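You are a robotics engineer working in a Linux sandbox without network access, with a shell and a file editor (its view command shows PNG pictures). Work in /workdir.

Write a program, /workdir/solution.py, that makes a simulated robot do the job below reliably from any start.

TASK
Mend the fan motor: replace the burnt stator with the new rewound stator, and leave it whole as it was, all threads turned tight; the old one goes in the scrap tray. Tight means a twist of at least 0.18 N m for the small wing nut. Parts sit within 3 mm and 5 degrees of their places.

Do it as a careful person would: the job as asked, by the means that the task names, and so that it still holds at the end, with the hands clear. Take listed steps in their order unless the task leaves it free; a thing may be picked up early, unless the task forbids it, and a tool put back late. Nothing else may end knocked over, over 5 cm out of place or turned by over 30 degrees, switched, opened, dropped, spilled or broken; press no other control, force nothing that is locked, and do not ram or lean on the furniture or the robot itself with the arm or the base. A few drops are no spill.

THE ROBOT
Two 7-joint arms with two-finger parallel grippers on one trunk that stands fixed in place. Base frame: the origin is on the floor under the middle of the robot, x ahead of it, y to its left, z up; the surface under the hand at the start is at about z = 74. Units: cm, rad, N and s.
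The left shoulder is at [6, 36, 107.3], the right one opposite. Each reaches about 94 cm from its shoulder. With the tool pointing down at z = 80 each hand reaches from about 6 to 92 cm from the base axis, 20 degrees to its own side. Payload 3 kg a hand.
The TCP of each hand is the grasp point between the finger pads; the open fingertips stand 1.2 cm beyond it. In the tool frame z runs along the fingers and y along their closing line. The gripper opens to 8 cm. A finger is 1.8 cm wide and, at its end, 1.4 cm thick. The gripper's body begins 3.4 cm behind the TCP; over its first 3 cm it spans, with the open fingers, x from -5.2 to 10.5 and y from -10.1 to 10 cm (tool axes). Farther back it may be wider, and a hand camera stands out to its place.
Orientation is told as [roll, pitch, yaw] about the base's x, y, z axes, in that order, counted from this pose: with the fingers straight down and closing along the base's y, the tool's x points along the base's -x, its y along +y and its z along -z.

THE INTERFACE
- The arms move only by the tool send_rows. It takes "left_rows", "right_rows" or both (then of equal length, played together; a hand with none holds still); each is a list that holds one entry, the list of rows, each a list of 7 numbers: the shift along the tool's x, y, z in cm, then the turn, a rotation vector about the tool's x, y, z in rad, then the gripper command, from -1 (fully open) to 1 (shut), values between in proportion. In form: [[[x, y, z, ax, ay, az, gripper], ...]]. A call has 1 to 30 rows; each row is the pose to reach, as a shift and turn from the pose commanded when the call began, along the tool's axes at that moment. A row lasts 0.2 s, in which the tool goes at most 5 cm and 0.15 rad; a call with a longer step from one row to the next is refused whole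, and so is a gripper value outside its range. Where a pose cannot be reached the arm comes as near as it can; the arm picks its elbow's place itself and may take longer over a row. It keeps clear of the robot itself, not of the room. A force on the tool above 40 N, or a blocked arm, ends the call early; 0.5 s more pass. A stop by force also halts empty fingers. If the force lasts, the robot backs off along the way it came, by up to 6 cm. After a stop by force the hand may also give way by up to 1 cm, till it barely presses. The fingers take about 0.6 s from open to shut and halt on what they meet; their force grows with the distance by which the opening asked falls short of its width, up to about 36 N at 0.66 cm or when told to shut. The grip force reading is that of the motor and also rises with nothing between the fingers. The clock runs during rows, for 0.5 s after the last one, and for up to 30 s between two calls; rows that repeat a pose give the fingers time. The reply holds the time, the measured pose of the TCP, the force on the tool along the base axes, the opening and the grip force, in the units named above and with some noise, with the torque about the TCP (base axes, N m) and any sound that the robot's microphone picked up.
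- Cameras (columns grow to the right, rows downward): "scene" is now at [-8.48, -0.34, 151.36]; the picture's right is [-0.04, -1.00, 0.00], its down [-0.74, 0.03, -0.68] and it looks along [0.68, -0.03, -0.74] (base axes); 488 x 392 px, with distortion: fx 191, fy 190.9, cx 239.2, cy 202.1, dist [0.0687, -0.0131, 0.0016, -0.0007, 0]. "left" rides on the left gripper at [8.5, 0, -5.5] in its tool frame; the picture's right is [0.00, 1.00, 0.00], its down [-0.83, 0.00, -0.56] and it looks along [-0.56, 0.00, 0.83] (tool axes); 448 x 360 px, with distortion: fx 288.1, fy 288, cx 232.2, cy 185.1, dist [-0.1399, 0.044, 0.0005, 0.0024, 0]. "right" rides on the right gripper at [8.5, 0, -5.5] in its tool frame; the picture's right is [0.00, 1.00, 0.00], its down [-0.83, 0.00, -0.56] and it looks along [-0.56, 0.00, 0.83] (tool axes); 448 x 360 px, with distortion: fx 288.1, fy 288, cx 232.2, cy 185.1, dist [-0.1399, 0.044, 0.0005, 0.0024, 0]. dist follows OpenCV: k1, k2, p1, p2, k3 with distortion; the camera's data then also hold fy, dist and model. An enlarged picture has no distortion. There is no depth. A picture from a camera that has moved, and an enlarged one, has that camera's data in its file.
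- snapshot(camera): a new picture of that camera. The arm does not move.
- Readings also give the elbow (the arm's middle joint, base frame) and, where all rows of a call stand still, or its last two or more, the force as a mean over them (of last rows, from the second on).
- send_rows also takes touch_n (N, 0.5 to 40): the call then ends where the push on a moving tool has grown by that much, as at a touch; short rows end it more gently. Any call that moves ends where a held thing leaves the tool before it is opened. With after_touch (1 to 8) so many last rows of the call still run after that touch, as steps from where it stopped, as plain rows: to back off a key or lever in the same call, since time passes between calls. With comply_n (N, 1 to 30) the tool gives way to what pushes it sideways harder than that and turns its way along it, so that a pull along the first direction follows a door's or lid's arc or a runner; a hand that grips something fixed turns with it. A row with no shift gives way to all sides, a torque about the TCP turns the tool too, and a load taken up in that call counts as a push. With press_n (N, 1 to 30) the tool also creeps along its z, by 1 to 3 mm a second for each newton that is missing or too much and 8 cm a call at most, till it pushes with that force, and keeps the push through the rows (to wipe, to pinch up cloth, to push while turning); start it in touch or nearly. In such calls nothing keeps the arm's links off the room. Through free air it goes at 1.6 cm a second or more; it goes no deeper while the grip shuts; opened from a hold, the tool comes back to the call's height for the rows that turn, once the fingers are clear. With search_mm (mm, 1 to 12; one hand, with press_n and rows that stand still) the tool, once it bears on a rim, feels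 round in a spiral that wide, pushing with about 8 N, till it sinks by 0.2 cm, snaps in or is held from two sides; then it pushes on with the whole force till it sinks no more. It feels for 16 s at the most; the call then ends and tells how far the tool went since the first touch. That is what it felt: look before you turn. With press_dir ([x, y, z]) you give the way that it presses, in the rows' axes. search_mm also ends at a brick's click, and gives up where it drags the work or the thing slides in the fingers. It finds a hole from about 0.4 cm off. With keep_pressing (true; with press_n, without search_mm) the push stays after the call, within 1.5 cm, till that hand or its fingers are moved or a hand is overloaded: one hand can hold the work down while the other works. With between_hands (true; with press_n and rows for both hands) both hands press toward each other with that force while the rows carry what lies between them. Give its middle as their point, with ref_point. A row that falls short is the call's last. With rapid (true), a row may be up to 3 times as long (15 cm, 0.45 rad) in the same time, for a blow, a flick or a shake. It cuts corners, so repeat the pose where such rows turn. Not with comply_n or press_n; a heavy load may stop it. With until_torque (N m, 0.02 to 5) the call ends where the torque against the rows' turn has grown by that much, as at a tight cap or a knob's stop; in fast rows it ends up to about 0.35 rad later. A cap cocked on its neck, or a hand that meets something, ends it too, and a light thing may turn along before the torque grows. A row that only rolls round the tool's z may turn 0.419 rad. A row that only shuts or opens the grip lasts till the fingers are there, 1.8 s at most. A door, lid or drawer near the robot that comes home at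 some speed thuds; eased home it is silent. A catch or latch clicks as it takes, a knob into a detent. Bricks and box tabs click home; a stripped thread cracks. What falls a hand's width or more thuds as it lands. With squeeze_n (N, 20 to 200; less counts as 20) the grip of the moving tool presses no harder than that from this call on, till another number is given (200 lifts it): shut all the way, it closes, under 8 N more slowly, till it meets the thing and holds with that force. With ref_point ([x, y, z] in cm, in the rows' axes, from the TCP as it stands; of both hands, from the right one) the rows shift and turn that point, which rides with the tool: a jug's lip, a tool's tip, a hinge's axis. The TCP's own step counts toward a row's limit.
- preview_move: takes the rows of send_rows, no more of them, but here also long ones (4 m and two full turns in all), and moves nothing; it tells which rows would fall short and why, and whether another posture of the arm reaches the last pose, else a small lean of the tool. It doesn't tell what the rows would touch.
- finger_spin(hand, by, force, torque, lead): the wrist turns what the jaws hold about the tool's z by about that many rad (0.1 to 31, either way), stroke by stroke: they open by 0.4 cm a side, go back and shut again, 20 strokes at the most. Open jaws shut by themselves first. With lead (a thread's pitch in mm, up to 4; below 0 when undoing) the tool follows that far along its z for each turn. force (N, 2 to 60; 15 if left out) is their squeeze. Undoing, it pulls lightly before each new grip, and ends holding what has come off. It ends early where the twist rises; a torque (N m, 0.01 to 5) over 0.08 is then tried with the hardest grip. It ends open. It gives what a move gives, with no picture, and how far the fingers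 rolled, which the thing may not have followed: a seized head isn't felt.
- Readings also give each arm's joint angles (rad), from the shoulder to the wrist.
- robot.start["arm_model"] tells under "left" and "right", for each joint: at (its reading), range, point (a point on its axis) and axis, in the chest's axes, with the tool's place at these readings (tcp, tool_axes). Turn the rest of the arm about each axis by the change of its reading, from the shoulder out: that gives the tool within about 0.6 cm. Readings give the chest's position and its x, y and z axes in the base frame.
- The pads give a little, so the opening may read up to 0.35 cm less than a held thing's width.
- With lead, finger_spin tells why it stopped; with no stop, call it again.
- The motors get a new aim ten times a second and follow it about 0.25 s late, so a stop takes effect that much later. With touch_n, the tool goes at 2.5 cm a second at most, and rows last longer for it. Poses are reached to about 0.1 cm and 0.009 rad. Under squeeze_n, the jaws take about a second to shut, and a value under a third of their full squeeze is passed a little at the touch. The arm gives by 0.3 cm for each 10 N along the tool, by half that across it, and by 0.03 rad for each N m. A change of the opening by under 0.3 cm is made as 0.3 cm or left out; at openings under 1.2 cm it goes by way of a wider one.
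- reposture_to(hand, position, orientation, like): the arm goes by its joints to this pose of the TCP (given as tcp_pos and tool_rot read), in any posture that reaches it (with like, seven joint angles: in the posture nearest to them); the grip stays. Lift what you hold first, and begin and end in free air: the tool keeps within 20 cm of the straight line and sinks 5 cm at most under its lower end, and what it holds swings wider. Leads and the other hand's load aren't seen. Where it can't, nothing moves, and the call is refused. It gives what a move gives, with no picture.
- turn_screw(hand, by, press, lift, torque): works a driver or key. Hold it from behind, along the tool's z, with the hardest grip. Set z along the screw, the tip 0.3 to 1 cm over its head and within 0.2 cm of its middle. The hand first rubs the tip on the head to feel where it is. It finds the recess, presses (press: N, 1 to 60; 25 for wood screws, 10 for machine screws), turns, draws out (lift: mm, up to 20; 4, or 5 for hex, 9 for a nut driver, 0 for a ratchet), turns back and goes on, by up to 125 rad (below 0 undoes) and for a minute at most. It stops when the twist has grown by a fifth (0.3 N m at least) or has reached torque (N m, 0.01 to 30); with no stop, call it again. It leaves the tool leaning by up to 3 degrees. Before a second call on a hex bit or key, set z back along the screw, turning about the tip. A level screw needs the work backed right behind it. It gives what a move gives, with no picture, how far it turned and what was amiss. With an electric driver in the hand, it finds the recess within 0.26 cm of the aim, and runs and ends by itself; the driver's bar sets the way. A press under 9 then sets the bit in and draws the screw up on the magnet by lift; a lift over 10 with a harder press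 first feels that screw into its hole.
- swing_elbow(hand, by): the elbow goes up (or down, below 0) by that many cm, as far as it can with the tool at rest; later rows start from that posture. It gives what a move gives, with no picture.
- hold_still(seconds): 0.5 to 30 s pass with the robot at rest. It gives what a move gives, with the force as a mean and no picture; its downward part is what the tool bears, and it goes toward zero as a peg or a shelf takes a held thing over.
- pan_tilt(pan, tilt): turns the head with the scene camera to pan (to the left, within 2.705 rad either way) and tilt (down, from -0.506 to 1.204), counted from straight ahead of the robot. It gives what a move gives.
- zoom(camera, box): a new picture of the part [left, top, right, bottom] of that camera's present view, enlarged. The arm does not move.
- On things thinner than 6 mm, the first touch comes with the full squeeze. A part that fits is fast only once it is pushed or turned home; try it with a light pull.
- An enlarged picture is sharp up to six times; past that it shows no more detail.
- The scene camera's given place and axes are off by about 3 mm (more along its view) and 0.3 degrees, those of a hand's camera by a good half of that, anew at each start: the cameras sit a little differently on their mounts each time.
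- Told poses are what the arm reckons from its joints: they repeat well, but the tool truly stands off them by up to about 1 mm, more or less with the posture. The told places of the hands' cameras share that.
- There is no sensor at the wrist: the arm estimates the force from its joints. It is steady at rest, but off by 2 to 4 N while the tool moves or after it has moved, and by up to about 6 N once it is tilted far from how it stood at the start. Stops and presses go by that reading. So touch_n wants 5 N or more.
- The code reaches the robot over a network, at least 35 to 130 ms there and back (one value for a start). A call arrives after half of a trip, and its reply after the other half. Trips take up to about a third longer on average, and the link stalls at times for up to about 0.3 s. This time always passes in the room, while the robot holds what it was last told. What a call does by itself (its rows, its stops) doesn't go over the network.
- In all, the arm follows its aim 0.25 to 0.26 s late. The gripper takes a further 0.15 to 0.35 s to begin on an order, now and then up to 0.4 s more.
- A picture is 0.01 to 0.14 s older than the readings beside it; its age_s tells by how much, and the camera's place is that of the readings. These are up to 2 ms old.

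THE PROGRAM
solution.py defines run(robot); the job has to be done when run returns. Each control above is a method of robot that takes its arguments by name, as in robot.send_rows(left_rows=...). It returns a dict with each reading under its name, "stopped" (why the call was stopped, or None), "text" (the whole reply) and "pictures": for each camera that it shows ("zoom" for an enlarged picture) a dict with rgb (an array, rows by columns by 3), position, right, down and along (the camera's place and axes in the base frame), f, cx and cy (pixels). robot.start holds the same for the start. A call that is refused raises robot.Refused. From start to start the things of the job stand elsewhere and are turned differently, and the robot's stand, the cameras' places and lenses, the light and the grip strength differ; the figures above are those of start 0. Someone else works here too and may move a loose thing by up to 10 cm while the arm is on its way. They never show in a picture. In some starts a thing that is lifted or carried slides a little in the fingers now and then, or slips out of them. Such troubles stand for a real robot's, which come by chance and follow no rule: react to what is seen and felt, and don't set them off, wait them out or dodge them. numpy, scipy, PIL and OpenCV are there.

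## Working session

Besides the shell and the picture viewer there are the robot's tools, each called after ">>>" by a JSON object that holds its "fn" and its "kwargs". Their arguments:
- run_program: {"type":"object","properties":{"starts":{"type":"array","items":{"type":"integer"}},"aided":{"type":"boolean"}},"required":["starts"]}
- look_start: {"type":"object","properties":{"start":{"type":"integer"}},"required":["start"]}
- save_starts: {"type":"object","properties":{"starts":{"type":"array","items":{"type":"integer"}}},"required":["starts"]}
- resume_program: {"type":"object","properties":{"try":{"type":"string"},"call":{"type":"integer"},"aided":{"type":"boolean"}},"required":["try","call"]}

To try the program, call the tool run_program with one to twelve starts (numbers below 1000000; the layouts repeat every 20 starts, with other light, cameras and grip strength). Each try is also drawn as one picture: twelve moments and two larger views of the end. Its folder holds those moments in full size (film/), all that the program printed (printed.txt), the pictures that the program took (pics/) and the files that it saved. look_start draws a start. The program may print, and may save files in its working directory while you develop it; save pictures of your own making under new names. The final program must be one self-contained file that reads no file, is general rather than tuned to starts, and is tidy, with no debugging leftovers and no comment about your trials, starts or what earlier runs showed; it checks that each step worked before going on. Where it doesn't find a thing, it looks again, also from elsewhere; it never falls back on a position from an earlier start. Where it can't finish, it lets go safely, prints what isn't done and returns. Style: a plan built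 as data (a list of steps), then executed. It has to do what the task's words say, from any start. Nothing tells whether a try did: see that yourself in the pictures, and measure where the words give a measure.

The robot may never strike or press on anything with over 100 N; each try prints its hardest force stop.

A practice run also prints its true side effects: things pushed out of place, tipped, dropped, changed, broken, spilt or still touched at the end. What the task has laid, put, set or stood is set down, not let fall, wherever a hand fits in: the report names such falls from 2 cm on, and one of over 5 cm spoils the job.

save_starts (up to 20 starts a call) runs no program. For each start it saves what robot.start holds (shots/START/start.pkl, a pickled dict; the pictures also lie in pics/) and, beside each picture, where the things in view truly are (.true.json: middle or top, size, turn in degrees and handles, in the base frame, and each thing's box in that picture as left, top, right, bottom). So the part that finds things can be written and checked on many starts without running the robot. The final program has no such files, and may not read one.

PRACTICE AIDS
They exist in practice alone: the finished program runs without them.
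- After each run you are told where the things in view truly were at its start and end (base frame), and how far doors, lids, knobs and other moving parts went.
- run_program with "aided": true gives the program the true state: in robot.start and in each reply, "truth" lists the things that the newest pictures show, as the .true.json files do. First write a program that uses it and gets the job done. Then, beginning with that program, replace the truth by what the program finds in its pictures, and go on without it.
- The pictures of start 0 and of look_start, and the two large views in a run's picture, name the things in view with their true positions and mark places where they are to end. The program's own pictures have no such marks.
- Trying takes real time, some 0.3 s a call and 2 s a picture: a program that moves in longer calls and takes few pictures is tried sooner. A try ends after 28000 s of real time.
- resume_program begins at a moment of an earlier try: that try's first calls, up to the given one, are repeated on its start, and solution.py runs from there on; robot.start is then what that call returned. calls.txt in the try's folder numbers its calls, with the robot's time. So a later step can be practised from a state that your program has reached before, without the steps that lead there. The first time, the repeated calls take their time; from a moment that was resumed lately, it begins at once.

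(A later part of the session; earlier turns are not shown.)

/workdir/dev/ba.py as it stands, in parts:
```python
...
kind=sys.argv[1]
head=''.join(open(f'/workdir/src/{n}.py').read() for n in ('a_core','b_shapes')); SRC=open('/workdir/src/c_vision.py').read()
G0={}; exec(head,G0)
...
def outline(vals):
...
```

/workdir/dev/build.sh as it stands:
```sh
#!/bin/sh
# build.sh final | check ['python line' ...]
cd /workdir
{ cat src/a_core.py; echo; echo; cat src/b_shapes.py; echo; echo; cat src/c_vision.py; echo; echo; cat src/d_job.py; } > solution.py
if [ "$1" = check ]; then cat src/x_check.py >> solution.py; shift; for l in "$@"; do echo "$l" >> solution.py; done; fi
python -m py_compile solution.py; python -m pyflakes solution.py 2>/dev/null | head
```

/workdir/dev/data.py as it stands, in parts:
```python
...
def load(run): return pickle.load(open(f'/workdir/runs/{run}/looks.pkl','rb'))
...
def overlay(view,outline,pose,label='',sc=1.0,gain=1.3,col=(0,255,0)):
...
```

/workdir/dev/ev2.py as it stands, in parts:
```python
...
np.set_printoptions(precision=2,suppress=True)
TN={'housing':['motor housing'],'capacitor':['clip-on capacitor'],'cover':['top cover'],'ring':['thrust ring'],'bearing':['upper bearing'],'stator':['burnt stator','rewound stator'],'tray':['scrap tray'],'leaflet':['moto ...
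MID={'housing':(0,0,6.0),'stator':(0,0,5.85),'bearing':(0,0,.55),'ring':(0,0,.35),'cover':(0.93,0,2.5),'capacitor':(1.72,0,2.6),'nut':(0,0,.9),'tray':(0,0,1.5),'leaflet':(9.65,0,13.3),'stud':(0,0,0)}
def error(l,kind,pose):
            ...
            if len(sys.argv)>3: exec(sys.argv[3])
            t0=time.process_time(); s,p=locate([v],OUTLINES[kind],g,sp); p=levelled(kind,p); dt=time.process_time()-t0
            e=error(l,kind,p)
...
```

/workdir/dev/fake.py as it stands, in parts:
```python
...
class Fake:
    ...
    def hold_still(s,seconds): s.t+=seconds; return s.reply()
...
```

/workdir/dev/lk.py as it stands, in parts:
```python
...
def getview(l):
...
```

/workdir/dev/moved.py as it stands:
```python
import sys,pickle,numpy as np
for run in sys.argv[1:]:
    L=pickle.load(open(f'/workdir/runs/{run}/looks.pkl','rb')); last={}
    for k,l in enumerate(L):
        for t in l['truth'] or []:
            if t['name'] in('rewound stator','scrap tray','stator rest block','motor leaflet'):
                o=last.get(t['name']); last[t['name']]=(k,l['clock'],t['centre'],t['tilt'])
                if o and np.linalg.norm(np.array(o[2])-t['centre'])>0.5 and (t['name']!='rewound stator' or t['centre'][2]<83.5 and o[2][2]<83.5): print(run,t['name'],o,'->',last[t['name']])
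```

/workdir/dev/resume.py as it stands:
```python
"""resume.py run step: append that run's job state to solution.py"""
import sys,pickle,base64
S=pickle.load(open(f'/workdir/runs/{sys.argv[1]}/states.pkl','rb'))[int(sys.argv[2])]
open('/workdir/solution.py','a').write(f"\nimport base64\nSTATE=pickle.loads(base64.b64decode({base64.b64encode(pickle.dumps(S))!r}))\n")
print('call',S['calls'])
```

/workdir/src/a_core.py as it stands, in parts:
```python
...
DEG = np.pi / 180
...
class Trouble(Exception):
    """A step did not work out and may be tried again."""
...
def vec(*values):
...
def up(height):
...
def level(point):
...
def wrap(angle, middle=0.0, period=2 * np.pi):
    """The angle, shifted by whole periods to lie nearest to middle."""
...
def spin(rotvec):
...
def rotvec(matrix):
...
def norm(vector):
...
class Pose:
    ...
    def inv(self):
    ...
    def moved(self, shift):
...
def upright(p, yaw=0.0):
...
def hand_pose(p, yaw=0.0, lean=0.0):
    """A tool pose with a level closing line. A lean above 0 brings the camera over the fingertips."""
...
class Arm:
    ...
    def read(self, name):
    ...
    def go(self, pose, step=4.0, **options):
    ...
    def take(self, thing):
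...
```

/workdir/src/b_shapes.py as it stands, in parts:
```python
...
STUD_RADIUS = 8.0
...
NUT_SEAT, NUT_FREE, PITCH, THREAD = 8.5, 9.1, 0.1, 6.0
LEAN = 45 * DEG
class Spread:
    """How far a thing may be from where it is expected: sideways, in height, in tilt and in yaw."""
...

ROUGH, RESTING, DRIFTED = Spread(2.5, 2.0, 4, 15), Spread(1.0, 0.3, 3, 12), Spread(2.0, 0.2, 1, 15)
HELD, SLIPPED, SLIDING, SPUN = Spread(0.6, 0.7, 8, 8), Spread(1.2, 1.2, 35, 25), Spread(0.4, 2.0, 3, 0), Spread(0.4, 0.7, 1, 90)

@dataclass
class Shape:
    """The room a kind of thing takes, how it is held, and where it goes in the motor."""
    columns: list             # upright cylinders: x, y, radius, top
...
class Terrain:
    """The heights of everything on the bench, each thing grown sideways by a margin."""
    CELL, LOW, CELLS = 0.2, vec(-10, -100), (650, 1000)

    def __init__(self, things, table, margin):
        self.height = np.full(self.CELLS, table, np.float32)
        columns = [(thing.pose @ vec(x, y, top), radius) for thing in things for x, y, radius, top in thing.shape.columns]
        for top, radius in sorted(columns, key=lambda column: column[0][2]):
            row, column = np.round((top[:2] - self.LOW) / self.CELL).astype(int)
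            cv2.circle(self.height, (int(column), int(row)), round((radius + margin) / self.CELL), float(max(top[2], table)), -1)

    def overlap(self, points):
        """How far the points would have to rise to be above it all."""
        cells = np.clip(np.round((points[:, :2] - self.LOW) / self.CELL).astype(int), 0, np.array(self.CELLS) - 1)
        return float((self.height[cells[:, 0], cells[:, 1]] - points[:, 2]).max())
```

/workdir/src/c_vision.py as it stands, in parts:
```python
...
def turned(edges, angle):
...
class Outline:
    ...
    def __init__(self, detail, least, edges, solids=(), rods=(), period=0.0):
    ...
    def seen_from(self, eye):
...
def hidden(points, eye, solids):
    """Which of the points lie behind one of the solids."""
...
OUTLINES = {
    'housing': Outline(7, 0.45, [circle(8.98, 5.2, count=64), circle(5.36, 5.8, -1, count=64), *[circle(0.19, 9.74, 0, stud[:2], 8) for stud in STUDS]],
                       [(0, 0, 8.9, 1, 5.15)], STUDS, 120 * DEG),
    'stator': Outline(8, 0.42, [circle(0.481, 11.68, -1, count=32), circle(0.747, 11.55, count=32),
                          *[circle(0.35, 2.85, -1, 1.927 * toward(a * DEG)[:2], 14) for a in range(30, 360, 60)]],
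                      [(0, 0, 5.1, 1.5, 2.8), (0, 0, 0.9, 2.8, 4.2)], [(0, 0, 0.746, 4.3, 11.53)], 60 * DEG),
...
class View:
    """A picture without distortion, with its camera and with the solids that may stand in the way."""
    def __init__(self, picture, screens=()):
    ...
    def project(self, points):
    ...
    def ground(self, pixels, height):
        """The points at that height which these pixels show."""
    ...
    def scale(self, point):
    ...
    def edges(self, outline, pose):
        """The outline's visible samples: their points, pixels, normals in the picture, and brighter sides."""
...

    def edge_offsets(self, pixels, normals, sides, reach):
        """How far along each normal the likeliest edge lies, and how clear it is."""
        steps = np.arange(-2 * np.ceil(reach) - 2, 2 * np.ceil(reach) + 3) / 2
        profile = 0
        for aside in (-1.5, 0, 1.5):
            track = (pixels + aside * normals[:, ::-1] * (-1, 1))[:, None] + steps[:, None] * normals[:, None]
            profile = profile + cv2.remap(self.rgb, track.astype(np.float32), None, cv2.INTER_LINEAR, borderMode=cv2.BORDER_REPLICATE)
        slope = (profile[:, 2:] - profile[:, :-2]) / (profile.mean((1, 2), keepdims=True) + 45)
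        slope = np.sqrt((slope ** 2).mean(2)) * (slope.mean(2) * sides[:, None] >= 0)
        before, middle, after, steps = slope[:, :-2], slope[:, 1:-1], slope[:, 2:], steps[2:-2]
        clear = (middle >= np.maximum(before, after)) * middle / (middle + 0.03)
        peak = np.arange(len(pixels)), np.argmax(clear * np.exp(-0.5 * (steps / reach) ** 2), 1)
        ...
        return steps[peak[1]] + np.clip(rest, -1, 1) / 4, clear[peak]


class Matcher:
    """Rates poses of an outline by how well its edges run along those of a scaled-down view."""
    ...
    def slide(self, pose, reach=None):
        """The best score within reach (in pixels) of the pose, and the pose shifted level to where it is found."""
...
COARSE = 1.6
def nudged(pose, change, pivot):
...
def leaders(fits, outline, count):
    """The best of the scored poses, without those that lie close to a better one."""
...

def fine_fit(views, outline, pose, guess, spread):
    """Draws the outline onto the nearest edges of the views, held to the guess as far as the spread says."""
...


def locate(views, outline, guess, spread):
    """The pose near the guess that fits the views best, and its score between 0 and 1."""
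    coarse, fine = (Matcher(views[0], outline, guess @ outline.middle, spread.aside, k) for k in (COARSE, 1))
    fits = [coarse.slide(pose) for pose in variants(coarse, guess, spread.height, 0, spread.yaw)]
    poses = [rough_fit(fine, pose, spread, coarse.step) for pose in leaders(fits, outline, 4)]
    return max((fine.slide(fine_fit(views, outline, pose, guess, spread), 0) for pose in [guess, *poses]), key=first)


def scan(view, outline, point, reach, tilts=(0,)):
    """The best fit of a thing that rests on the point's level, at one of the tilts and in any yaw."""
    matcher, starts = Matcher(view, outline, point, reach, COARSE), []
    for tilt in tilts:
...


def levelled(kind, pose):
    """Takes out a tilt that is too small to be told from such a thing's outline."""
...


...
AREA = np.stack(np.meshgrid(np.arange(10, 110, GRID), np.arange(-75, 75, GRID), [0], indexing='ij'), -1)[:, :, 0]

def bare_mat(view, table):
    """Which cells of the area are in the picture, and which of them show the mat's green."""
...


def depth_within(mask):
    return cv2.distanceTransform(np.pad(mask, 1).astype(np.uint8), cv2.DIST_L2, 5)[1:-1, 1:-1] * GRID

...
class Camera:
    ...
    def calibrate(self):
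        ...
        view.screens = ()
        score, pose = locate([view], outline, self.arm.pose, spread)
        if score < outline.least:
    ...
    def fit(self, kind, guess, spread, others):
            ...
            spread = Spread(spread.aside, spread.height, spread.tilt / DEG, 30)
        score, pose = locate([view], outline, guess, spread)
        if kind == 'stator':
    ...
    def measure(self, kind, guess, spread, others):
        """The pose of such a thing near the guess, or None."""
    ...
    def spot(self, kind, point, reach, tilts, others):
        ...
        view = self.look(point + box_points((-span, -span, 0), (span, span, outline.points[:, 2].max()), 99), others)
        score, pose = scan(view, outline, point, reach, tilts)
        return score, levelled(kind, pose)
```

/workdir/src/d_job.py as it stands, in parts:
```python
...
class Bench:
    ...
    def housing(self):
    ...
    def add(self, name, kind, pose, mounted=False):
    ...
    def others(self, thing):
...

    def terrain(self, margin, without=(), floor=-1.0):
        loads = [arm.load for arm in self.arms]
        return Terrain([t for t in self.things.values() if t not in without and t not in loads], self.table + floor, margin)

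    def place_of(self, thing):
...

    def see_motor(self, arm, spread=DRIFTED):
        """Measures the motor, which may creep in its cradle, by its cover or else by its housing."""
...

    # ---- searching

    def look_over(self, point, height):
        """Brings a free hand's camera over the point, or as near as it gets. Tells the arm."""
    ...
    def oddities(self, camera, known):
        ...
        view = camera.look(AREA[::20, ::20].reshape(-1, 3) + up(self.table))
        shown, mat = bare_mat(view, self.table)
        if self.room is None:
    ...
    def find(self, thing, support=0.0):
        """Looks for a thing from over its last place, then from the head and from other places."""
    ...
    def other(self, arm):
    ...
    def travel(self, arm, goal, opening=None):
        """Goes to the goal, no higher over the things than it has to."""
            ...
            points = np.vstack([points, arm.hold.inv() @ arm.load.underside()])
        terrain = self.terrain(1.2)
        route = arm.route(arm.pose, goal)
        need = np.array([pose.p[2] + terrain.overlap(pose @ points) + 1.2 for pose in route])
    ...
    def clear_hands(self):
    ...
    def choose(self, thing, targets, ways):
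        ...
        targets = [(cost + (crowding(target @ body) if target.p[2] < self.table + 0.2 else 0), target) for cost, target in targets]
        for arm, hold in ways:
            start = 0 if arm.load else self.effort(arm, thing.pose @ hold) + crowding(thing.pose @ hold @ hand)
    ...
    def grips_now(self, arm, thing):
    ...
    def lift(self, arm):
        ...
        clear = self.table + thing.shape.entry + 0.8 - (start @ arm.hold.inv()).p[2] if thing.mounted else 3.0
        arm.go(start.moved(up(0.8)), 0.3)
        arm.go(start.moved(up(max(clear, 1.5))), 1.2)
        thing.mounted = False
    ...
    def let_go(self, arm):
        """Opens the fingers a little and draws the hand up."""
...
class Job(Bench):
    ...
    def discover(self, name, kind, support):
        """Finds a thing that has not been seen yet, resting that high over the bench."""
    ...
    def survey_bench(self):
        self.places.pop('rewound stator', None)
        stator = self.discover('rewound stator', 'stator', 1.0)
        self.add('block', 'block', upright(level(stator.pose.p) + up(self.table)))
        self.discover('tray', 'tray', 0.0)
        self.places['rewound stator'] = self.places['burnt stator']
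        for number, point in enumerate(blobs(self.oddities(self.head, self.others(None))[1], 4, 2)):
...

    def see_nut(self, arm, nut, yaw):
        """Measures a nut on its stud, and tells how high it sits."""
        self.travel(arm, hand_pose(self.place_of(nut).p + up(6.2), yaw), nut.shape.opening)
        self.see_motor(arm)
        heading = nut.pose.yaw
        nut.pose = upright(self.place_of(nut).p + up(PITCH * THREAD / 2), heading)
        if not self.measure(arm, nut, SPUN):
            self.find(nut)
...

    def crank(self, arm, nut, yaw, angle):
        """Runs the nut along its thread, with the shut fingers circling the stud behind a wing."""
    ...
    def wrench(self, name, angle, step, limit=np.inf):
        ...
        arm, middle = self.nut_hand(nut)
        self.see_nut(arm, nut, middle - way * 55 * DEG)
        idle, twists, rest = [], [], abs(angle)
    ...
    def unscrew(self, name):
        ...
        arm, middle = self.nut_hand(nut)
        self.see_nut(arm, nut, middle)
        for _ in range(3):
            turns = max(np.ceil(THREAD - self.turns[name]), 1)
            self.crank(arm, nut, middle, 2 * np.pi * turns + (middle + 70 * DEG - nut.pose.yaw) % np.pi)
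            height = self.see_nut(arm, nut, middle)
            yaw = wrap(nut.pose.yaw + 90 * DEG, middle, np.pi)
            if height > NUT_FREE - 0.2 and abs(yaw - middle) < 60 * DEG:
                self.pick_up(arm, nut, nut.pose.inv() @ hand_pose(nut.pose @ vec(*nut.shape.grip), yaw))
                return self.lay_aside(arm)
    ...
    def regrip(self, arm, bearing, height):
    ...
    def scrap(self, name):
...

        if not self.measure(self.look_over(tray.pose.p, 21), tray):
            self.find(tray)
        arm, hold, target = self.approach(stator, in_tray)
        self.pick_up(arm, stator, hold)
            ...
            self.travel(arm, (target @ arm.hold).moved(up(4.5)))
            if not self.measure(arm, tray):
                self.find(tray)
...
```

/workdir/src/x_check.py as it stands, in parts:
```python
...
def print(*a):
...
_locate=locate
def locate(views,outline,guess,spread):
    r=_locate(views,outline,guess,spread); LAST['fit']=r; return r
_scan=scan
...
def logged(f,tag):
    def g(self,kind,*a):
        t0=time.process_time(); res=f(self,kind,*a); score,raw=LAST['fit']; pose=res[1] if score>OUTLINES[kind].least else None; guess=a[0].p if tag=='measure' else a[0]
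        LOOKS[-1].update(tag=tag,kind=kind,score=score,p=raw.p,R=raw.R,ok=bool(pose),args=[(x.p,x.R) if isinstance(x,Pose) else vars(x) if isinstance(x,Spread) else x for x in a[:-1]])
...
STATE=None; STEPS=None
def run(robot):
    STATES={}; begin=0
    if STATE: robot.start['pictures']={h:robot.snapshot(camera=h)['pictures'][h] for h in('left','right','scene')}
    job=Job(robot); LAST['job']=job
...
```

```bash
cd /workdir && cat > dev/ed.py <<'EOF'
A='/workdir/src/a_core.py'; V='/workdir/src/c_vision.py'; J='/workdir/src/d_job.py'; B='/workdir/src/b_shapes.py'; X='/workdir/src/x_check.py'
def sub(f,a,b):
    s=open(f).read(); assert s.count(a)==1,(f,a,s.count(a)); open(f,'w').write(s.replace(a,b))
def block(f,a,b,new):
    """replace from the start of a up to the start of b"""
    s=open(f).read(); assert s.count(a)==1,(f,a,s.count(a)); i=s.index(a); j=s.index(b,i+1); open(f,'w').write(s[:i]+new+s[j:])
EOF
python - <<'EOF'
exec(open('/workdir/dev/ed.py').read())
block(B,'ROUGH, RESTING, DRIFTED','\n\n@dataclass','''ROUGH, RESTING, FLAT = Spread(2.5, 2.0, 4, 15), Spread(1.0, 0.3, 3, 12), Spread(3.0, 0.1, 0.3, 90)
HELD, SLIPPED, SLIDING = Spread(0.6, 0.7, 8, 8), Spread(1.2, 1.2, 35, 25), Spread(0.4, 2.0, 3, 0)
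CREPT, SHIFTED, SPUN = Spread(2.0, 0.2, 1, 15), Spread(2.0, 0.2, 1, 0), Spread(1.1, 0.7, 1, 90)
''')
sub(B,'''each thing grown sideways by a margin."""''','''each thing grown sideways by its margin."""''')
sub(B,'''    def __init__(self, things, table, margin):
''','''    def __init__(self, margins, table):
''')
sub(B,'''        columns = [(thing.pose @ vec(x, y, top), radius) for thing in things for x, y, radius, top in thing.shape.columns]
''','''        columns = [(thing.pose @ vec(x, y, top), radius + margin) for thing, margin in margins.items() for x, y, radius, top in thing.shape.columns]
''')
sub(B,"round((radius + margin) / self.CELL)","round(radius / self.CELL)")

sub(V,'''def locate(views, outline, guess, spread):''','''def locate(view, outline, guess, spread):''')
sub(V,"fits the views best","fits the view best")
sub(V,"Matcher(views[0], outline","Matcher(view, outline")
sub(V,"fine_fit(views, outline, pose, guess, spread), 0)","fine_fit(view, outline, pose, guess, spread), 0)")
block(V,'def fine_fit','def locate','''def fine_fit(view, outline, pose, guess, spread):
    """Draws the outline onto the nearest edges of the view, held to the guess as far as the spread says."""
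    doubt = vec(spread.aside, spread.aside, spread.height, spread.tilt, spread.tilt, max(spread.yaw, 0.01)) / 2
    for share in (2.5, 1.8, 1.2, 0.8, 0.6, 0.6):
        pivot = pose @ outline.middle
        points, pixels, normals, sides = view.edges(outline, pose)
        if len(points) < 20:
            break
        reach = max(share * view.scale(pivot) / outline.detail, 1.5)
        offsets, clear = view.edge_offsets(pixels, normals, sides, reach)
        pull = np.insert(normals, 2, -(normals * (pixels - view.centre)).sum(1) / view.f, axis=1) @ view.pose.R.T
        pull *= view.f / (view.pose.inv() @ points)[:, 2:]
        slopes = np.hstack([pull, np.cross(points - pivot, pull)])
        weight = clear * 25 / len(points) / max(0.012 * view.scale(pivot), 0.4) ** 2
        away, change = vec(*(pivot - guess @ outline.middle), *rotvec(pose.R @ guess.R.T)), np.zeros(6)
        for _ in range(5):
            trust = weight / (1 + ((offsets - slopes @ change) * 3 / reach) ** 2)
            change = np.linalg.solve(slopes.T * trust @ slopes + np.diag(doubt ** -2), slopes.T * trust @ offsets - away / doubt ** 2)
        pose = nudged(pose, change, pivot)
    return pose


''')
block(V,'def scan(','def levelled','''def scan(view, outline, point, reach, tilts):
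    """The best fit of a thing that rests on the point's level, at one of the tilts and in any yaw."""
    matcher, starts, fits = Matcher(view, outline, point, reach, COARSE), [], []
    for tilt in tilts:
        turns = [spin(up(yaw)) @ spin((tilt * DEG, 0, 0)) for yaw in np.arange(0, 2 * np.pi if tilt else outline.period + 1e-3, matcher.step)]
        height = point[2] - (outline.points @ turns[0][2]).min() + turns[0][2] @ outline.bulk
        middle = view.ground(view.project(point), height)
        starts += leaders([matcher.slide(Pose(middle - turn @ outline.bulk, turn)) for turn in turns], outline, 3)
    near = Spread(0.1 * outline.extent, min(0.1 * outline.extent, 0.5), 14 if outline.extent < 9 else 1, 6)
    for start in starts:
        score, pose = locate(view, outline, start, near)
        fits.append((score * min(view.share_seen(outline, pose) / 0.8, 1), pose))
    return max(fits, key=first)


''')
sub(V,'''    def edge_offsets(self''','''    def share_seen(self, outline, pose):
        """How much of the side that the thing turns to the camera is in the picture and not behind something."""
        eye = pose.inv() @ self.pose.p
        return len(self.edges(outline, pose)[0]) / (~hidden(outline.seen_from(eye)[:, :3], eye, outline.solids)).sum()

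    def edge_offsets(self''')
block(V,'def bare_mat','def depth_within','''def bare_mat(view, cells):
    """Which cells of a level grid are in the picture, and which of them show the mat's green."""
    pixels = view.project(cells)
    shown = ((pixels > 1) & (pixels < view.size - 2)).all(-1)
    blur = norm(cells[0, 1] - cells[0, 0]) / 3 * view.scale(view.ground(view.size / 2, cells[0, 0, 2]))
    colours = np.log(cv2.remap(cv2.GaussianBlur(view.rgb, (0, 0), blur), pixels.astype(np.float32), None, cv2.INTER_LINEAR) + 12)
    green = colours[..., 1] - colours[..., 0]
    return shown, shown & (green > 0.55 * np.percentile(green[shown | ~shown.any()], 85))


def stands_out(view, outline, pose, table):
    """From 0 to 1, how well the mat shows all round the thing and not through it."""
    steps = np.linspace(-2, 2, 60) * outline.extent
    cells = view.ground(view.project(pose @ outline.bulk), table) + np.stack(np.meshgrid(steps, steps, [0]), -1)[:, :, 0]
    shown, mat = bare_mat(view, cells)
    points, eye = pose.inv() @ cells[shown], pose.inv() @ view.pose.p
    within, near, round_it = (hidden(points, eye, outline.solids + vec(0, 0, 1, -1, 1) * by) for by in (0, 0.25, 0.8))
    return min((~mat[shown])[within].sum() / (within.sum() + 1), mat[shown][round_it & ~near].sum() / ((round_it & ~near).sum() + 1))


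''')
sub(V,"locate([view], outline, self.arm.pose","locate(view, outline, self.arm.pose")
sub(V,"locate([view], outline, guess","locate(view, outline, guess")
sub(V,'''        score, pose = scan(view, outline, point, reach, tilts)
''','''        score, pose = scan(view, outline, point, reach, tilts)
        if outline.extent < 4.5:
            score -= 0.15 * np.clip(2 - 3 * stands_out(view, outline, pose, point[2]), 0, 1)
''')

sub(J,'''    def terrain(self, margin, without=(), floor=-1.0):
        loads = [arm.load for arm in self.arms]
        return Terrain([t for t in self.things.values() if t not in without and t not in loads], self.table + floor, margin)
''','''    def terrain(self, margin, without=(), floor=-1.0, berth=0.0):
        """The things that no hand holds, with the margin round each and a further berth round the loose parts."""
        left_out = [*without, *(arm.load for arm in self.arms)]
        return Terrain({thing: margin + berth * (thing.name in self.places and not thing.mounted)
                        for thing in self.things.values() if thing not in left_out}, self.table + floor)
''')
sub(J,"        terrain = self.terrain(1.2)\n","        terrain = self.terrain(1.2, berth=0 if arm.load else 6)\n")
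block(J,'    def see_motor(','    # ---- searching','''    def move_motor(self, pose):
        shift = pose @ self.housing.pose.inv()
        for thing in self.things.values():
            if thing.mounted:
                thing.pose = shift @ thing.pose

    def see_motor(self, arm, spread=CREPT):
        """Measures the motor, which may creep in its cradle, by its cover or else by its housing."""
        part = self.things['cover'] if self.things['cover'].mounted else self.housing
        pose = self.eyes[arm].measure(part.kind, self.place_of(part), spread, self.others(part))
        if not pose:
            raise Trouble('the motor is not seen')
        self.move_motor(upright(level(pose.p) + up(self.table), pose.yaw))

    def inspect(self, thing, spread=None):
        """Measures a thing from above, or looks for it."""
        for _ in range(3):
            if self.measure(self.look_over(thing.pose.p, 27), thing, spread):
                return
            self.find(thing)
        raise Trouble(f'the {thing.name} is not seen from above')

''')
sub(J,"bare_mat(view, self.table)","bare_mat(view, AREA + up(self.table))")
sub(J,'''        stator = self.discover('rewound stator', 'stator', 1.0)
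        self.add('block', 'block', upright(level(stator.pose.p) + up(self.table)))
        self.discover('tray', 'tray', 0.0)
''','''        tray, stator = self.discover('tray', 'tray', 0.0), self.discover('rewound stator', 'stator', 1.0)
        self.inspect(tray, FLAT)
        self.inspect(stator)
        if stator.pose.p[2] > self.table + 0.9:
            self.add('block', 'block', upright(level(stator.pose.p) + up(self.table)))
        self.clear_hands()
''')
block(J,'    def see_nut(','    def crank(','''    def see_stud(self, arm, nut, kind, guess, spread, others):
        """Measures a nut or its bare stud, and learns from it how the motor is turned."""
        pose = self.eyes[arm].measure(kind, guess, spread, others)
        if pose:
            seen, thought = (point - self.housing.pose.p for point in (pose.p, self.place_of(nut).p))
            self.move_motor(self.housing.pose.turned(np.cross(thought, seen)[2] / STUD_RADIUS ** 2))
        return pose

    def see_nut(self, arm, nut, middle):
        """Measures a nut on its stud, from a side that shows its wings, and tells how high it sits."""
        heading, turns = nut.pose.yaw, self.turns[nut.name]
        for yaw in sorted(middle + vec(0, -55, 55) * DEG, key=lambda yaw: max(abs(np.cos(yaw - heading)), 0.6)):
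            self.travel(arm, hand_pose(self.place_of(nut).p + up(6.2), yaw), nut.shape.opening)
            self.see_motor(arm, SHIFTED)
            pose = self.see_stud(arm, nut, 'nut', upright(self.place_of(nut).p + up(PITCH * turns), heading), SPUN, self.others(nut))
            if pose:
                nut.pose = pose
                self.turns[nut.name] = min(turns + wrap(pose.yaw - heading, 0, np.pi) / (2 * np.pi), THREAD) if turns else 0.0
                return pose.p[2] - self.table
        self.find(nut)
        raise Trouble(f'the {nut.name} is not seen on its stud')

''')
sub(J,"self.see_nut(arm, nut, middle - way * 55 * DEG)","self.see_nut(arm, nut, middle)")
sub(J,'''        self.see_nut(arm, nut, middle)
        for _ in range(3):
            turns = max(np.ceil(THREAD - self.turns[name]), 1)
''','''        height = self.see_nut(arm, nut, middle)
        for _ in range(3):
            turns = np.ceil(max(THREAD - self.turns[name], (NUT_FREE - height) / PITCH, 2))
''')
sub(J,'''        self.see_motor(arm)
        arm.go(upright(level(self.place_of(nut).p) + up(height + 0.7), target.yaw) @ arm.hold, 1.0)
        stud = self.eyes[arm].measure('stud', self.place_of(nut), Spread(0.5, 0.15, 0.5, 0), [nut])
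''','''        self.see_motor(arm, SHIFTED)
        arm.go(upright(level(self.place_of(nut).p) + up(height + 0.7), target.yaw) @ arm.hold, 1.0)
        stud = self.see_stud(arm, nut, 'stud', self.place_of(nut), Spread(1.0, 0.15, 0.5, 0), self.others(self.things['cover'])[:0] + [nut])
''')
sub(J,"self.others(self.things['cover'])[:0] + [nut])","[nut])")
sub(J,'''        arm.go(start.moved(up(0.8)), 0.3)
''','''        if arm.go(start.moved(up(0.8)), 0.3, touch_n=12 if thing.kind == 'nut' else 35):
            self.let_go(arm)
            raise Trouble(f'the {thing.name} does not come free')
''')
sub(J,'''        if not self.measure(self.look_over(tray.pose.p, 21), tray):
            self.find(tray)
        arm, hold''','''        arm, hold''')
sub(J,"            if not self.measure(arm, tray):","            if not self.measure(arm, tray, FLAT):")
sub(X,"def locate(views,outline,guess,spread):\n    r=_locate(views,","def locate(view,outline,guess,spread):\n    r=_locate(view,")
sub(X,"score,raw=LAST['fit'];","score,raw=res[0],LAST['fit'][1];")
sub('/workdir/dev/ev2.py',"locate([v],","locate(v,")
EOF
cat > /tmp/s3.py <<'EOF'
exec(open('/workdir/dev/ev2.py').read().split("if __name__=='__main__':\n    R=")[0])
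for k,o in OUTLINES.items(): print(k,round(o.extent,1),end='; ')
print()
for run in sys.argv[2:]:
  for k,l in enumerate(load(run)):
    if l['tag']=='spot' and l['kind'] in sys.argv[1].split(','):
        v=getview(l); O=OUTLINES[l['kind']]; point,reach,tilts=l['args']; t0=time.process_time()
        s,p=scan(v,O,point,reach,tilts); so=stands_out(v,O,p,point[2]) if O.extent<4.5 else 1
        e=error(l,l['kind'],p); s2=s-0.15*np.clip(2-3*so,0,1)
        if s2>O.least-0.04 or l['kind']!='nut' and l['ok']: print(run,k,l['kind'],f"{s:.2f} out {so:.2f} -> {s2:.2f} (was {l['score']:.2f}) tilt {p.tilt/DEG:.0f}",e and (e[0],round(e[1])),f"{time.process_time()-t0:.1f}s")
EOF
(python /tmp/s3.py nut 030_start20 030_start23 030_start24 030_start25 >/tmp/e1.txt 2>&1 & python /tmp/s3.py tray,stator,cover,leaflet 030_start2{0,1,2,3,4,5} >/tmp/e2.txt 2>&1; wait); cat /tmp/e1.txt /tmp/e2.txt
```

```text
housing 9.0; stator 5.1; bearing 1.8; ring 1.5; cover 8.9; capacitor 4.1; nut 1.8; stud 0.8; tray 11.0; leaflet 25.5; fingers 5.0; 
030_start20 30 nut 0.49 out 0.53 -> 0.43 (was 0.47) tilt 88 (array([  2.23, -19.18,  -8.83]), -37) 4.3s
030_start23 36 nut 0.40 out 0.58 -> 0.36 (was 0.39) tilt 159 (array([ 2.04, 16.18, -8.53]), 66) 4.1s
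030_start23 40 nut 0.50 out 0.64 -> 0.49 (was 0.53) tilt 4 (array([-0.06, -0.14,  0.16]), 0) 5.9s
030_start23 41 nut 0.58 out 0.78 -> 0.58 (was 0.60) tilt 1 (array([ 0.03, -0.17,  0.22]), 1) 5.6s
030_start23 42 nut 0.44 out 0.74 -> 0.44 (was 0.44) tilt 14 (array([ 0.04, -0.22,  0.24]), -11) 6.4s
030_start23 45 nut 0.50 out 0.05 -> 0.35 (was 0.47) tilt 159 (array([-3.2 , -4.88,  0.16]), 18) 5.6s
030_start23 52 nut 0.40 out 0.59 -> 0.37 (was 0.39) tilt 164 (array([ 2.18, 16.45, -8.56]), 68) 3.7s
030_start23 56 nut 0.45 out 0.64 -> 0.43 (was 0.46) tilt 6 (array([-0.19, -0.14,  0.24]), 0) 5.6s
030_start23 57 nut 0.40 out 0.73 -> 0.40 (was 0.39) tilt 13 (array([ 0.06, -0.22,  0.27]), -10) 5.3s
030_start23 58 nut 0.48 out 0.77 -> 0.48 (was 0.49) tilt 1 (array([ 0.06, -0.14,  0.18]), 0) 6.4s
030_start24 139 nut 0.50 out 0.30 -> 0.35 (was 0.44) tilt 3 (array([ 0.06, -0.06,  0.17]), 1) 5.4s
030_start25 59 nut 0.54 out 0.55 -> 0.48 (was 0.42) tilt 1 (array([-0.03,  0.09,  0.29]), 0) 5.5s
030_start25 60 nut 0.54 out 0.64 -> 0.53 (was 0.51) tilt 2 (array([-0.04,  0.07,  0.25]), 0) 4.7s
030_start25 61 nut 0.51 out 0.76 -> 0.51 (was 0.52) tilt 2 (array([-0.1 , -0.05,  0.17]), 0) 5.6s
030_start25 91 nut 0.50 out 0.03 -> 0.35 (was 0.49) tilt 7 (array([-0.04, -0.09, -0.92]), 0) 7.6s
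housing 9.0; stator 5.1; bearing 1.8; ring 1.5; cover 8.9; capacitor 4.1; nut 1.8; stud 0.8; tray 11.0; leaflet 25.5; fingers 5.0; 
030_start20 4 leaflet 0.86 out 1.00 -> 0.86 (was 0.91) tilt 1 None 0.8s
030_start20 6 cover 0.48 out 1.00 -> 0.48 (was 0.49) tilt 1 (array([-0.5 ,  1.25,  0.07]), 0) 0.9s
030_start20 13 stator 0.80 out 1.00 -> 0.80 (was 0.80) tilt 0 (array([ 1.33,  0.88, -0.5 ]), 0) 1.9s
030_start20 15 tray 0.75 out 1.00 -> 0.75 (was 0.75) tilt 0 (array([1.28, 0.33, 0.09]), 0) 0.6s
030_start21 5 leaflet 0.88 out 1.00 -> 0.88 (was 0.88) tilt 1 None 0.4s
030_start21 7 cover 0.49 out 1.00 -> 0.49 (was 0.48) tilt 0 (array([-1.62,  0.58, -0.14]), 0) 1.1s
030_start21 20 stator 0.76 out 1.00 -> 0.76 (was 0.75) tilt 1 (array([-0.99, -0.68,  0.87]), 0) 1.8s
030_start21 22 tray 0.74 out 1.00 -> 0.74 (was 0.74) tilt 2 (array([-1.92,  0.67, -0.57]), -1) 0.5s
030_start22 5 leaflet 0.84 out 1.00 -> 0.84 (was 0.87) tilt 1 None 0.9s
030_start22 7 cover 0.54 out 1.00 -> 0.54 (was 0.54) tilt 0 (array([-0.63, -0.11,  0.07]), 0) 1.0s
030_start22 8 cover 0.52 out 1.00 -> 0.52 (was 0.53) tilt 0 (array([-0.63, -0.11,  0.06]), 0) 1.0s
030_start22 21 stator 0.80 out 1.00 -> 0.80 (was 0.80) tilt 1 (array([ 0.11,  0.37, -0.83]), 0) 1.8s
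030_start22 23 tray 0.73 out 1.00 -> 0.73 (was 0.75) tilt 0 (array([-0.23, -0.2 , -0.05]), 0) 0.6s
030_start23 5 leaflet 0.71 out 1.00 -> 0.71 (was 0.87) tilt 1 None 0.6s
030_start23 7 cover 0.50 out 1.00 -> 0.50 (was 0.49) tilt 0 (array([-1.53,  0.24,  0.03]), 0) 0.9s
030_start23 8 cover 0.50 out 1.00 -> 0.50 (was 0.50) tilt 0 (array([-1.61,  0.24,  0.07]), 0) 1.0s
030_start23 17 stator 0.80 out 1.00 -> 0.80 (was 0.80) tilt 1 (array([ 0.45, -0.38, -0.75]), 0) 1.9s
030_start23 19 tray 0.78 out 1.00 -> 0.78 (was 0.78) tilt 1 (array([-1.83,  0.29, -0.67]), 0) 0.5s
030_start24 5 leaflet 0.88 out 1.00 -> 0.88 (was 0.89) tilt 1 None 0.8s
030_start24 7 cover 0.49 out 1.00 -> 0.49 (was 0.49) tilt 0 (array([-0.02,  0.02, -0.17]), 0) 1.1s
030_start24 21 stator 0.78 out 1.00 -> 0.78 (was 0.78) tilt 0 (array([ 0.45,  0.16, -0.59]), 0) 1.7s
030_start24 23 tray 0.76 out 1.00 -> 0.76 (was 0.72) tilt 1 (array([ 0.14,  0.14, -0.01]), 0) 0.5s
030_start25 5 leaflet 0.85 out 1.00 -> 0.85 (was 0.86) tilt 1 None 0.8s
030_start25 7 cover 0.49 out 1.00 -> 0.49 (was 0.49) tilt 1 (array([-1.9 ,  0.75, -0.24]), 0) 1.0s
030_start25 8 cover 0.49 out 1.00 -> 0.49 (was 0.50) tilt 1 (array([-1.95,  0.76, -0.2 ]), 0) 0.9s
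030_start25 17 cover 0.50 out 1.00 -> 0.50 (was 0.50) tilt 1 (array([-0.54, -0.04, -0.22]), 0) 1.0s
030_start25 18 cover 0.48 out 1.00 -> 0.48 (was 0.48) tilt 1 (array([-2.02,  0.76, -0.12]), 0) 0.9s
030_start25 27 cover 0.49 out 1.00 -> 0.49 (was 0.50) tilt 1 (array([-1.88,  0.76, -0.28]), 0) 0.7s
030_start25 36 stator 0.48 out 1.00 -> 0.48 (was 0.48) tilt 17 (array([-1.91, -0.49, -0.34]), 0) 2.3s
030_start25 37 stator 0.82 out 1.00 -> 0.82 (was 0.82) tilt 1 (array([-0.09,  0.03, -0.92]), 0) 2.1s
030_start25 39 tray 0.76 out 1.00 -> 0.76 (was 0.75) tilt 2 (array([-2.65,  1.37, -0.55]), 0) 0.6s
```

```bash
cd /workdir && cat > /tmp/s4.py <<'EOF'
exec(open('/workdir/dev/ev2.py').read().split("if __name__=='__main__':\n    R=")[0])
R=collections.defaultdict(list)
for run in sys.argv[1:]:
  for k,l in enumerate(load(run)):
    if l['tag']=='measure' and l['ok'] and OUTLINES[l['kind']].extent<4.5 and l['p'][2]<74.3:
        R[l['kind']].append(stands_out(getview(l),OUTLINES[l['kind']],Pose(l['p'],l['R']),74))
for k,r in R.items(): print(k,len(r),np.percentile(r,[0,10,50,90]))
L=load('028_start24'); cal=None
for k,l in enumerate(L['looks']):
    if l['tag']=='found':
        v=View(l['pic']); t=[t for t in l['truth'] if 'nut' in t['name'] and t['tilt']>20][0]; print(t)
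        s,p=scan(v,OUTLINES['nut'],vec(*t['centre'][:2],74),2.5,(0,92,118,180)); print(s,p.p,p.tilt/DEG,stands_out(v,OUTLINES['nut'],p,74))
        cv2.imwrite('/tmp/lk.png',overlay(v,OUTLINES['nut'],p))
EOF
python /tmp/s4.py 030_start2{1,3,4,5}
```

```text
capacitor 10 [0.63 0.66 0.94 0.96]
nut 32 [0.39 0.41 0.45 0.5 ]
ring 12 [0.82 0.82 0.89 0.99]
bearing 12 [0.81 0.81 0.83 0.9 ]
{'name': 'small wing nut', 'centre': [46.8, 8.5, 74.6], 'size': [3.4, 1.4, 1.8], 'yaw': 58.0, 'tilt': 118, 'foot_top_z': [73.5, 75.6]}
0.6668488383293152 [47.57  8.06 74.96] 119.43846566030355 0.885593220338983
```

```bash
cd /workdir && python - <<'EOF'
exec(open('/workdir/dev/ed.py').read())
block(V,'def stands_out','def depth_within','''def stands_out(view, outline, pose, table):
    """From 0 to 1, how well the mat shows all round the thing and not through it. Bare metal mirrors some of it."""
    steps = np.linspace(-2, 2, 60) * outline.extent
    cells = view.ground(view.project(pose @ outline.bulk), table) + np.stack(np.meshgrid(steps, steps, [0]), -1)[:, :, 0]
    shown, mat = bare_mat(view, cells)
    points, eye, mat = pose.inv() @ cells[shown], pose.inv() @ view.pose.p, mat[shown]
    within, near, far = (hidden(points, eye, outline.solids + vec(0, 0, 1, -1, 1) * by) for by in (0, 0.25, 0.8))
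    return min(2.5 * (within & ~mat).sum() / (within.sum() + 1), (far & ~near & mat).sum() / ((far & ~near).sum() + 1))


''')
sub(V,"0.15 * np.clip(2 - 3 * stands_out(view, outline, pose, point[2]), 0, 1)","np.interp(stands_out(view, outline, pose, point[2]), (0.55, 0.8), (0.15, 0))")
EOF
python /tmp/s4.py 030_start2{1,3,4,5}; grep -n "bearing" runs/030_start21/log.txt | sed 's/  */ /g' | cut -c1-150 | head -14; python - <<'EOF'
import pickle
for s in (21,22,23,24,25):
    S=pickle.load(open(f'/workdir/runs/030_start{s}/states.pkl','rb')); print(s,S[14]['calls'])
EOF
sed -n 255,262p runs/030_start22/calls.txt
```

```text
capacitor 10 [0.63 0.66 0.99 1.  ]
nut 32 [0.95 0.99 1.   1.  ]
ring 12 [1. 1. 1. 1.]
bearing 12 [1. 1. 1. 1.]
{'name': 'small wing nut', 'centre': [46.8, 8.5, 74.6], 'size': [3.4, 1.4, 1.8], 'yaw': 58.0, 'tilt': 118, 'foot_top_z': [73.5, 75.6]}
0.6668488383293152 [47.57  8.06 74.96] 119.43846566030355 0.9985443959243085
97: #67 360.3 l measure bearing ok 0.84 p=[48.38 10.02 81.29] yaw 1 tilt 0.2 d=[-0. 0.05 0.08] 0.0s w=5.17 ERR [-0.02 -0.08 0.12] yaw 0.0 truetilt 0
99: #68 388.8 l measure bearing ok 0.76 p=[48.37 9.91 81.82] yaw 1 tilt 0.3 d=[-0.01 -0.03 -0.36] 0.1s w=3.4 ERR [-0.03 0.01 -0.03] yaw 0.0 truetilt 2
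100: #69 394.5 l measure bearing ok 0.77 p=[48.41 9.93 82.51] yaw 1 tilt 0.2 d=[ 0. -0.08 -0.58] 0.1s w=3.38 ERR [0.01 0.03 0.09] yaw 0.0 truetilt 1
101: #70 404.3 l measure bearing ok 0.77 p=[48.36 9.92 82.8 ] yaw 1 tilt 0.0 d=[ 0.02 0.14 -0.58] 0.1s w=3.33 ERR [-0.04 -0.08 0.05] yaw 0.0 truetilt 
102: #71 415.8 l measure bearing ok 0.80 p=[48.38 10.05 83.47] yaw 1 tilt 0.7 d=[ 0.01 0.23 -0.2 ] 0.1s w=3.35 ERR [-0.02 0.05 0.02] yaw 0.0 truetilt 
104: #72 419.5 l measure bearing ok 0.83 p=[48.45 10.12 84.27] yaw 1 tilt 0.5 d=[ 0. -0.02 0.04] 0.1s w=3.35 ERR [0.05 0.02 0.04] yaw 0.0 truetilt 1
105: #73 425.0 l measure bearing ok 0.77 p=[48.23 10.13 85.18] yaw 1 tilt 0.6 d=[-0. -0.01 0.04] 0.1s w=3.35 ERR [0.03 0.03 0.03] yaw 0.0 truetilt 1
106: #74 430.7 l measure bearing ok 0.81 p=[48.37 10.14 86.34] yaw 1 tilt 0.4 d=[ 0.01 0. -0.02] 0.1s w=3.35 ERR [-0.03 -0.06 0.07] yaw 0.0 truetilt 0
107: #75 436.3 l measure bearing ok 0.85 p=[48.42 10.16 87.58] yaw 1 tilt 0.8 d=[ 0. 0.01 -0.04] 0.1s w=3.35 ERR [0.02 0.06 0.03] yaw 0.0 truetilt 1
108: #76 441.7 l measure bearing ok 0.83 p=[48.34 10.36 88.98] yaw 1 tilt 0.9 d=[ 0. 0.01 -0.02] 0.1s w=3.35 ERR [0.04 0.06 0.03] yaw 0.0 truetilt 1
109: choose bearing left yaw 91 -> [-17. -35. 74.01] yaw 91 0.1s
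110: #77 455.0 l measure bearing ok 0.89 p=[ 31.42 -25.05 75.47] yaw 1 tilt 1.8 d=[-0.01 0.03 -0.1 ] 0.0s w=3.35 ERR [ 0.02 0.05 -0.08] yaw 0.0 trueti
112: #78 460.4 l measure bearing ok 0.90 p=[ 31.38 -25.14 73.93] yaw 1 tilt 0.2 d=[ 0.02 -0.08 -0.29] 0.0s w=5.25 ERR [-0.02 -0.04 -0.05] yaw 0.0 true
113:done: 14 pull off bearing t=460.4 calls=314
21 255
22 258
23 305
24 255
25 405
255 348.4 s send_rows
256 349.5 s send_rows
257 350.9 s send_rows
258 350.9 s zoom
259 351.0 s preview_move
260 352.0 s send_rows
261 356.3 s send_rows
262 356.4 s zoom
```

```bash
cd /workdir && python - <<'EOF'
exec(open('/workdir/dev/ed.py').read())
sub(X,"    if STATE: robot.start['pictures']=","    if STATE: robot.start.update(robot.hold_still(seconds=0.5)); robot.start['pictures']=")
EOF
cat > /tmp/exp1.py <<'EOF'
def report(self,arm,tag):
    h=self.other(arm); T={t['name']:t for t in LAST['zoom']['truth']}; s=T['burnt stator']; b=T['upper bearing']
    print(f"  {tag} Fp={arm.force} Fh={h.force} zh={h.pose.p[2]:.2f} zp={arm.pose.p[2]:.2f} w={arm.width} stator {s['centre']} yaw {s['yaw']} tilt {s['tilt']} bearing {b['centre'][2]} yaw {b['yaw']}")
def draw_up(self, arm, bearing):
    top, axis, yaw = self.table + bearing.shape.entry, level(arm.pose.p), arm.pose.yaw
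    h=self.other(arm)
    for name,press,rise,amp,per,n in VARIANTS:
        if press: h.press(press,6,keep_pressing=True)
        for _ in range(n):
            start = hand_pose(axis + up(arm.pose.p[2]), yaw, LEAN)
            tri=lambda k: np.arcsin(np.sin(k*2*np.pi/per))/(np.pi/2)
            self.slide(arm, bearing, [start.moved(up(rise * k)).turned(amp * DEG * tri(k)) for k in range(1, 25)])
            report(self,arm,name)
            if self.grips_now(arm, bearing) and bearing.pose.p[2] > top + 0.2:
                bearing.mounted = False
                return arm.take(bearing)
            if not self.grips_now(arm, bearing) or arm.hold.p[2] > 1.55:
                self.regrip(arm, bearing, 1.05)
    raise SystemError('end')
Job.draw_up=draw_up
STEPS=[(Job.pull_off,'bearing')]
EOF
dev/build.sh check "$(cat /tmp/exp1.py)" "VARIANTS=[('slow,touch',0,0.02,8,4,3),('slow16,touch',0,0.02,16,8,3),('slow,press12',12,0.02,8,4,3),('slow16,press12',0,0.02,16,8,3),('slow16,press25',25,0.02,16,8,8)]"; python dev/resume.py 030_start22 14
```

```text
call 258
```

>>> {"fn": "resume_program", "kwargs": {"try": "030_start22", "call": 258, "aided": true}}

```text
start 22: the program ran to its end; ended at 583 s after 116 calls; force stops 3, the hardest at 40 N; side effects: none; picture: runs/031_start22/film.png
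truly, at the start (base frame, cm): rewound stator middle [46.8, 30.9, 81.7], turned -105.0 degrees; top cover middle [54.5, 5.0, 81.7], turned -90.0 degrees; clip-on capacitor middle [52.6, 3.5, 86.8], turned -120.0 degrees; small wing nut middle [61.5, 5.0, 83.4], turned -90.0 degrees; small wing nut middle [49.5, 11.9, 83.4], turned -90.0 degrees; burnt stator middle [53.5, 5.0, 82.8], turned -90.0 degrees; scrap top [58.5, -27.0, 74.4], turned -90.0 degrees; stator rest block middle [46.8, 30.9, 75.3], turned -105.0 degrees; scrap tray middle [58.5, -27.0, 75.5], turned -90.0 degrees; motor housing middle [53.5, 5.0, 80.0], turned -90.0 degrees; motor leaflet middle [82.8, 8.6, 87.3], turned -95.0 degrees
truly, at the end (base frame, cm): rewound stator middle [46.9, 31.0, 82.4], turned -114.0 degrees; upper bearing middle [38.4, 45.1, 74.5], turned -74.0 degrees; thrust ring middle [36.5, 39.9, 74.3], turned -89.0 degrees; top cover middle [39.6, -17.5, 76.5], turned -89.0 degrees; clip-on capacitor middle [39.2, 16.1, 76.6], turned -60.0 degrees; small wing nut middle [36.5, 22.5, 74.9], turned 178.0 degrees; burnt stator middle [53.3, 5.2, 82.8], turned -125.0 degrees; scrap top [58.5, -27.0, 74.4], turned -90.0 degrees; stator rest block middle [46.8, 30.9, 75.3], turned -105.0 degrees; scrap tray middle [58.5, -27.0, 75.5], turned -90.0 degrees; motor housing middle [53.3, 5.2, 80.0], turned -90.0 degrees
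pull off bearing: the right arm stopped: stopped in row 6 (right hand): the force on the tool passed its limit at 40 N (the readings are from
```

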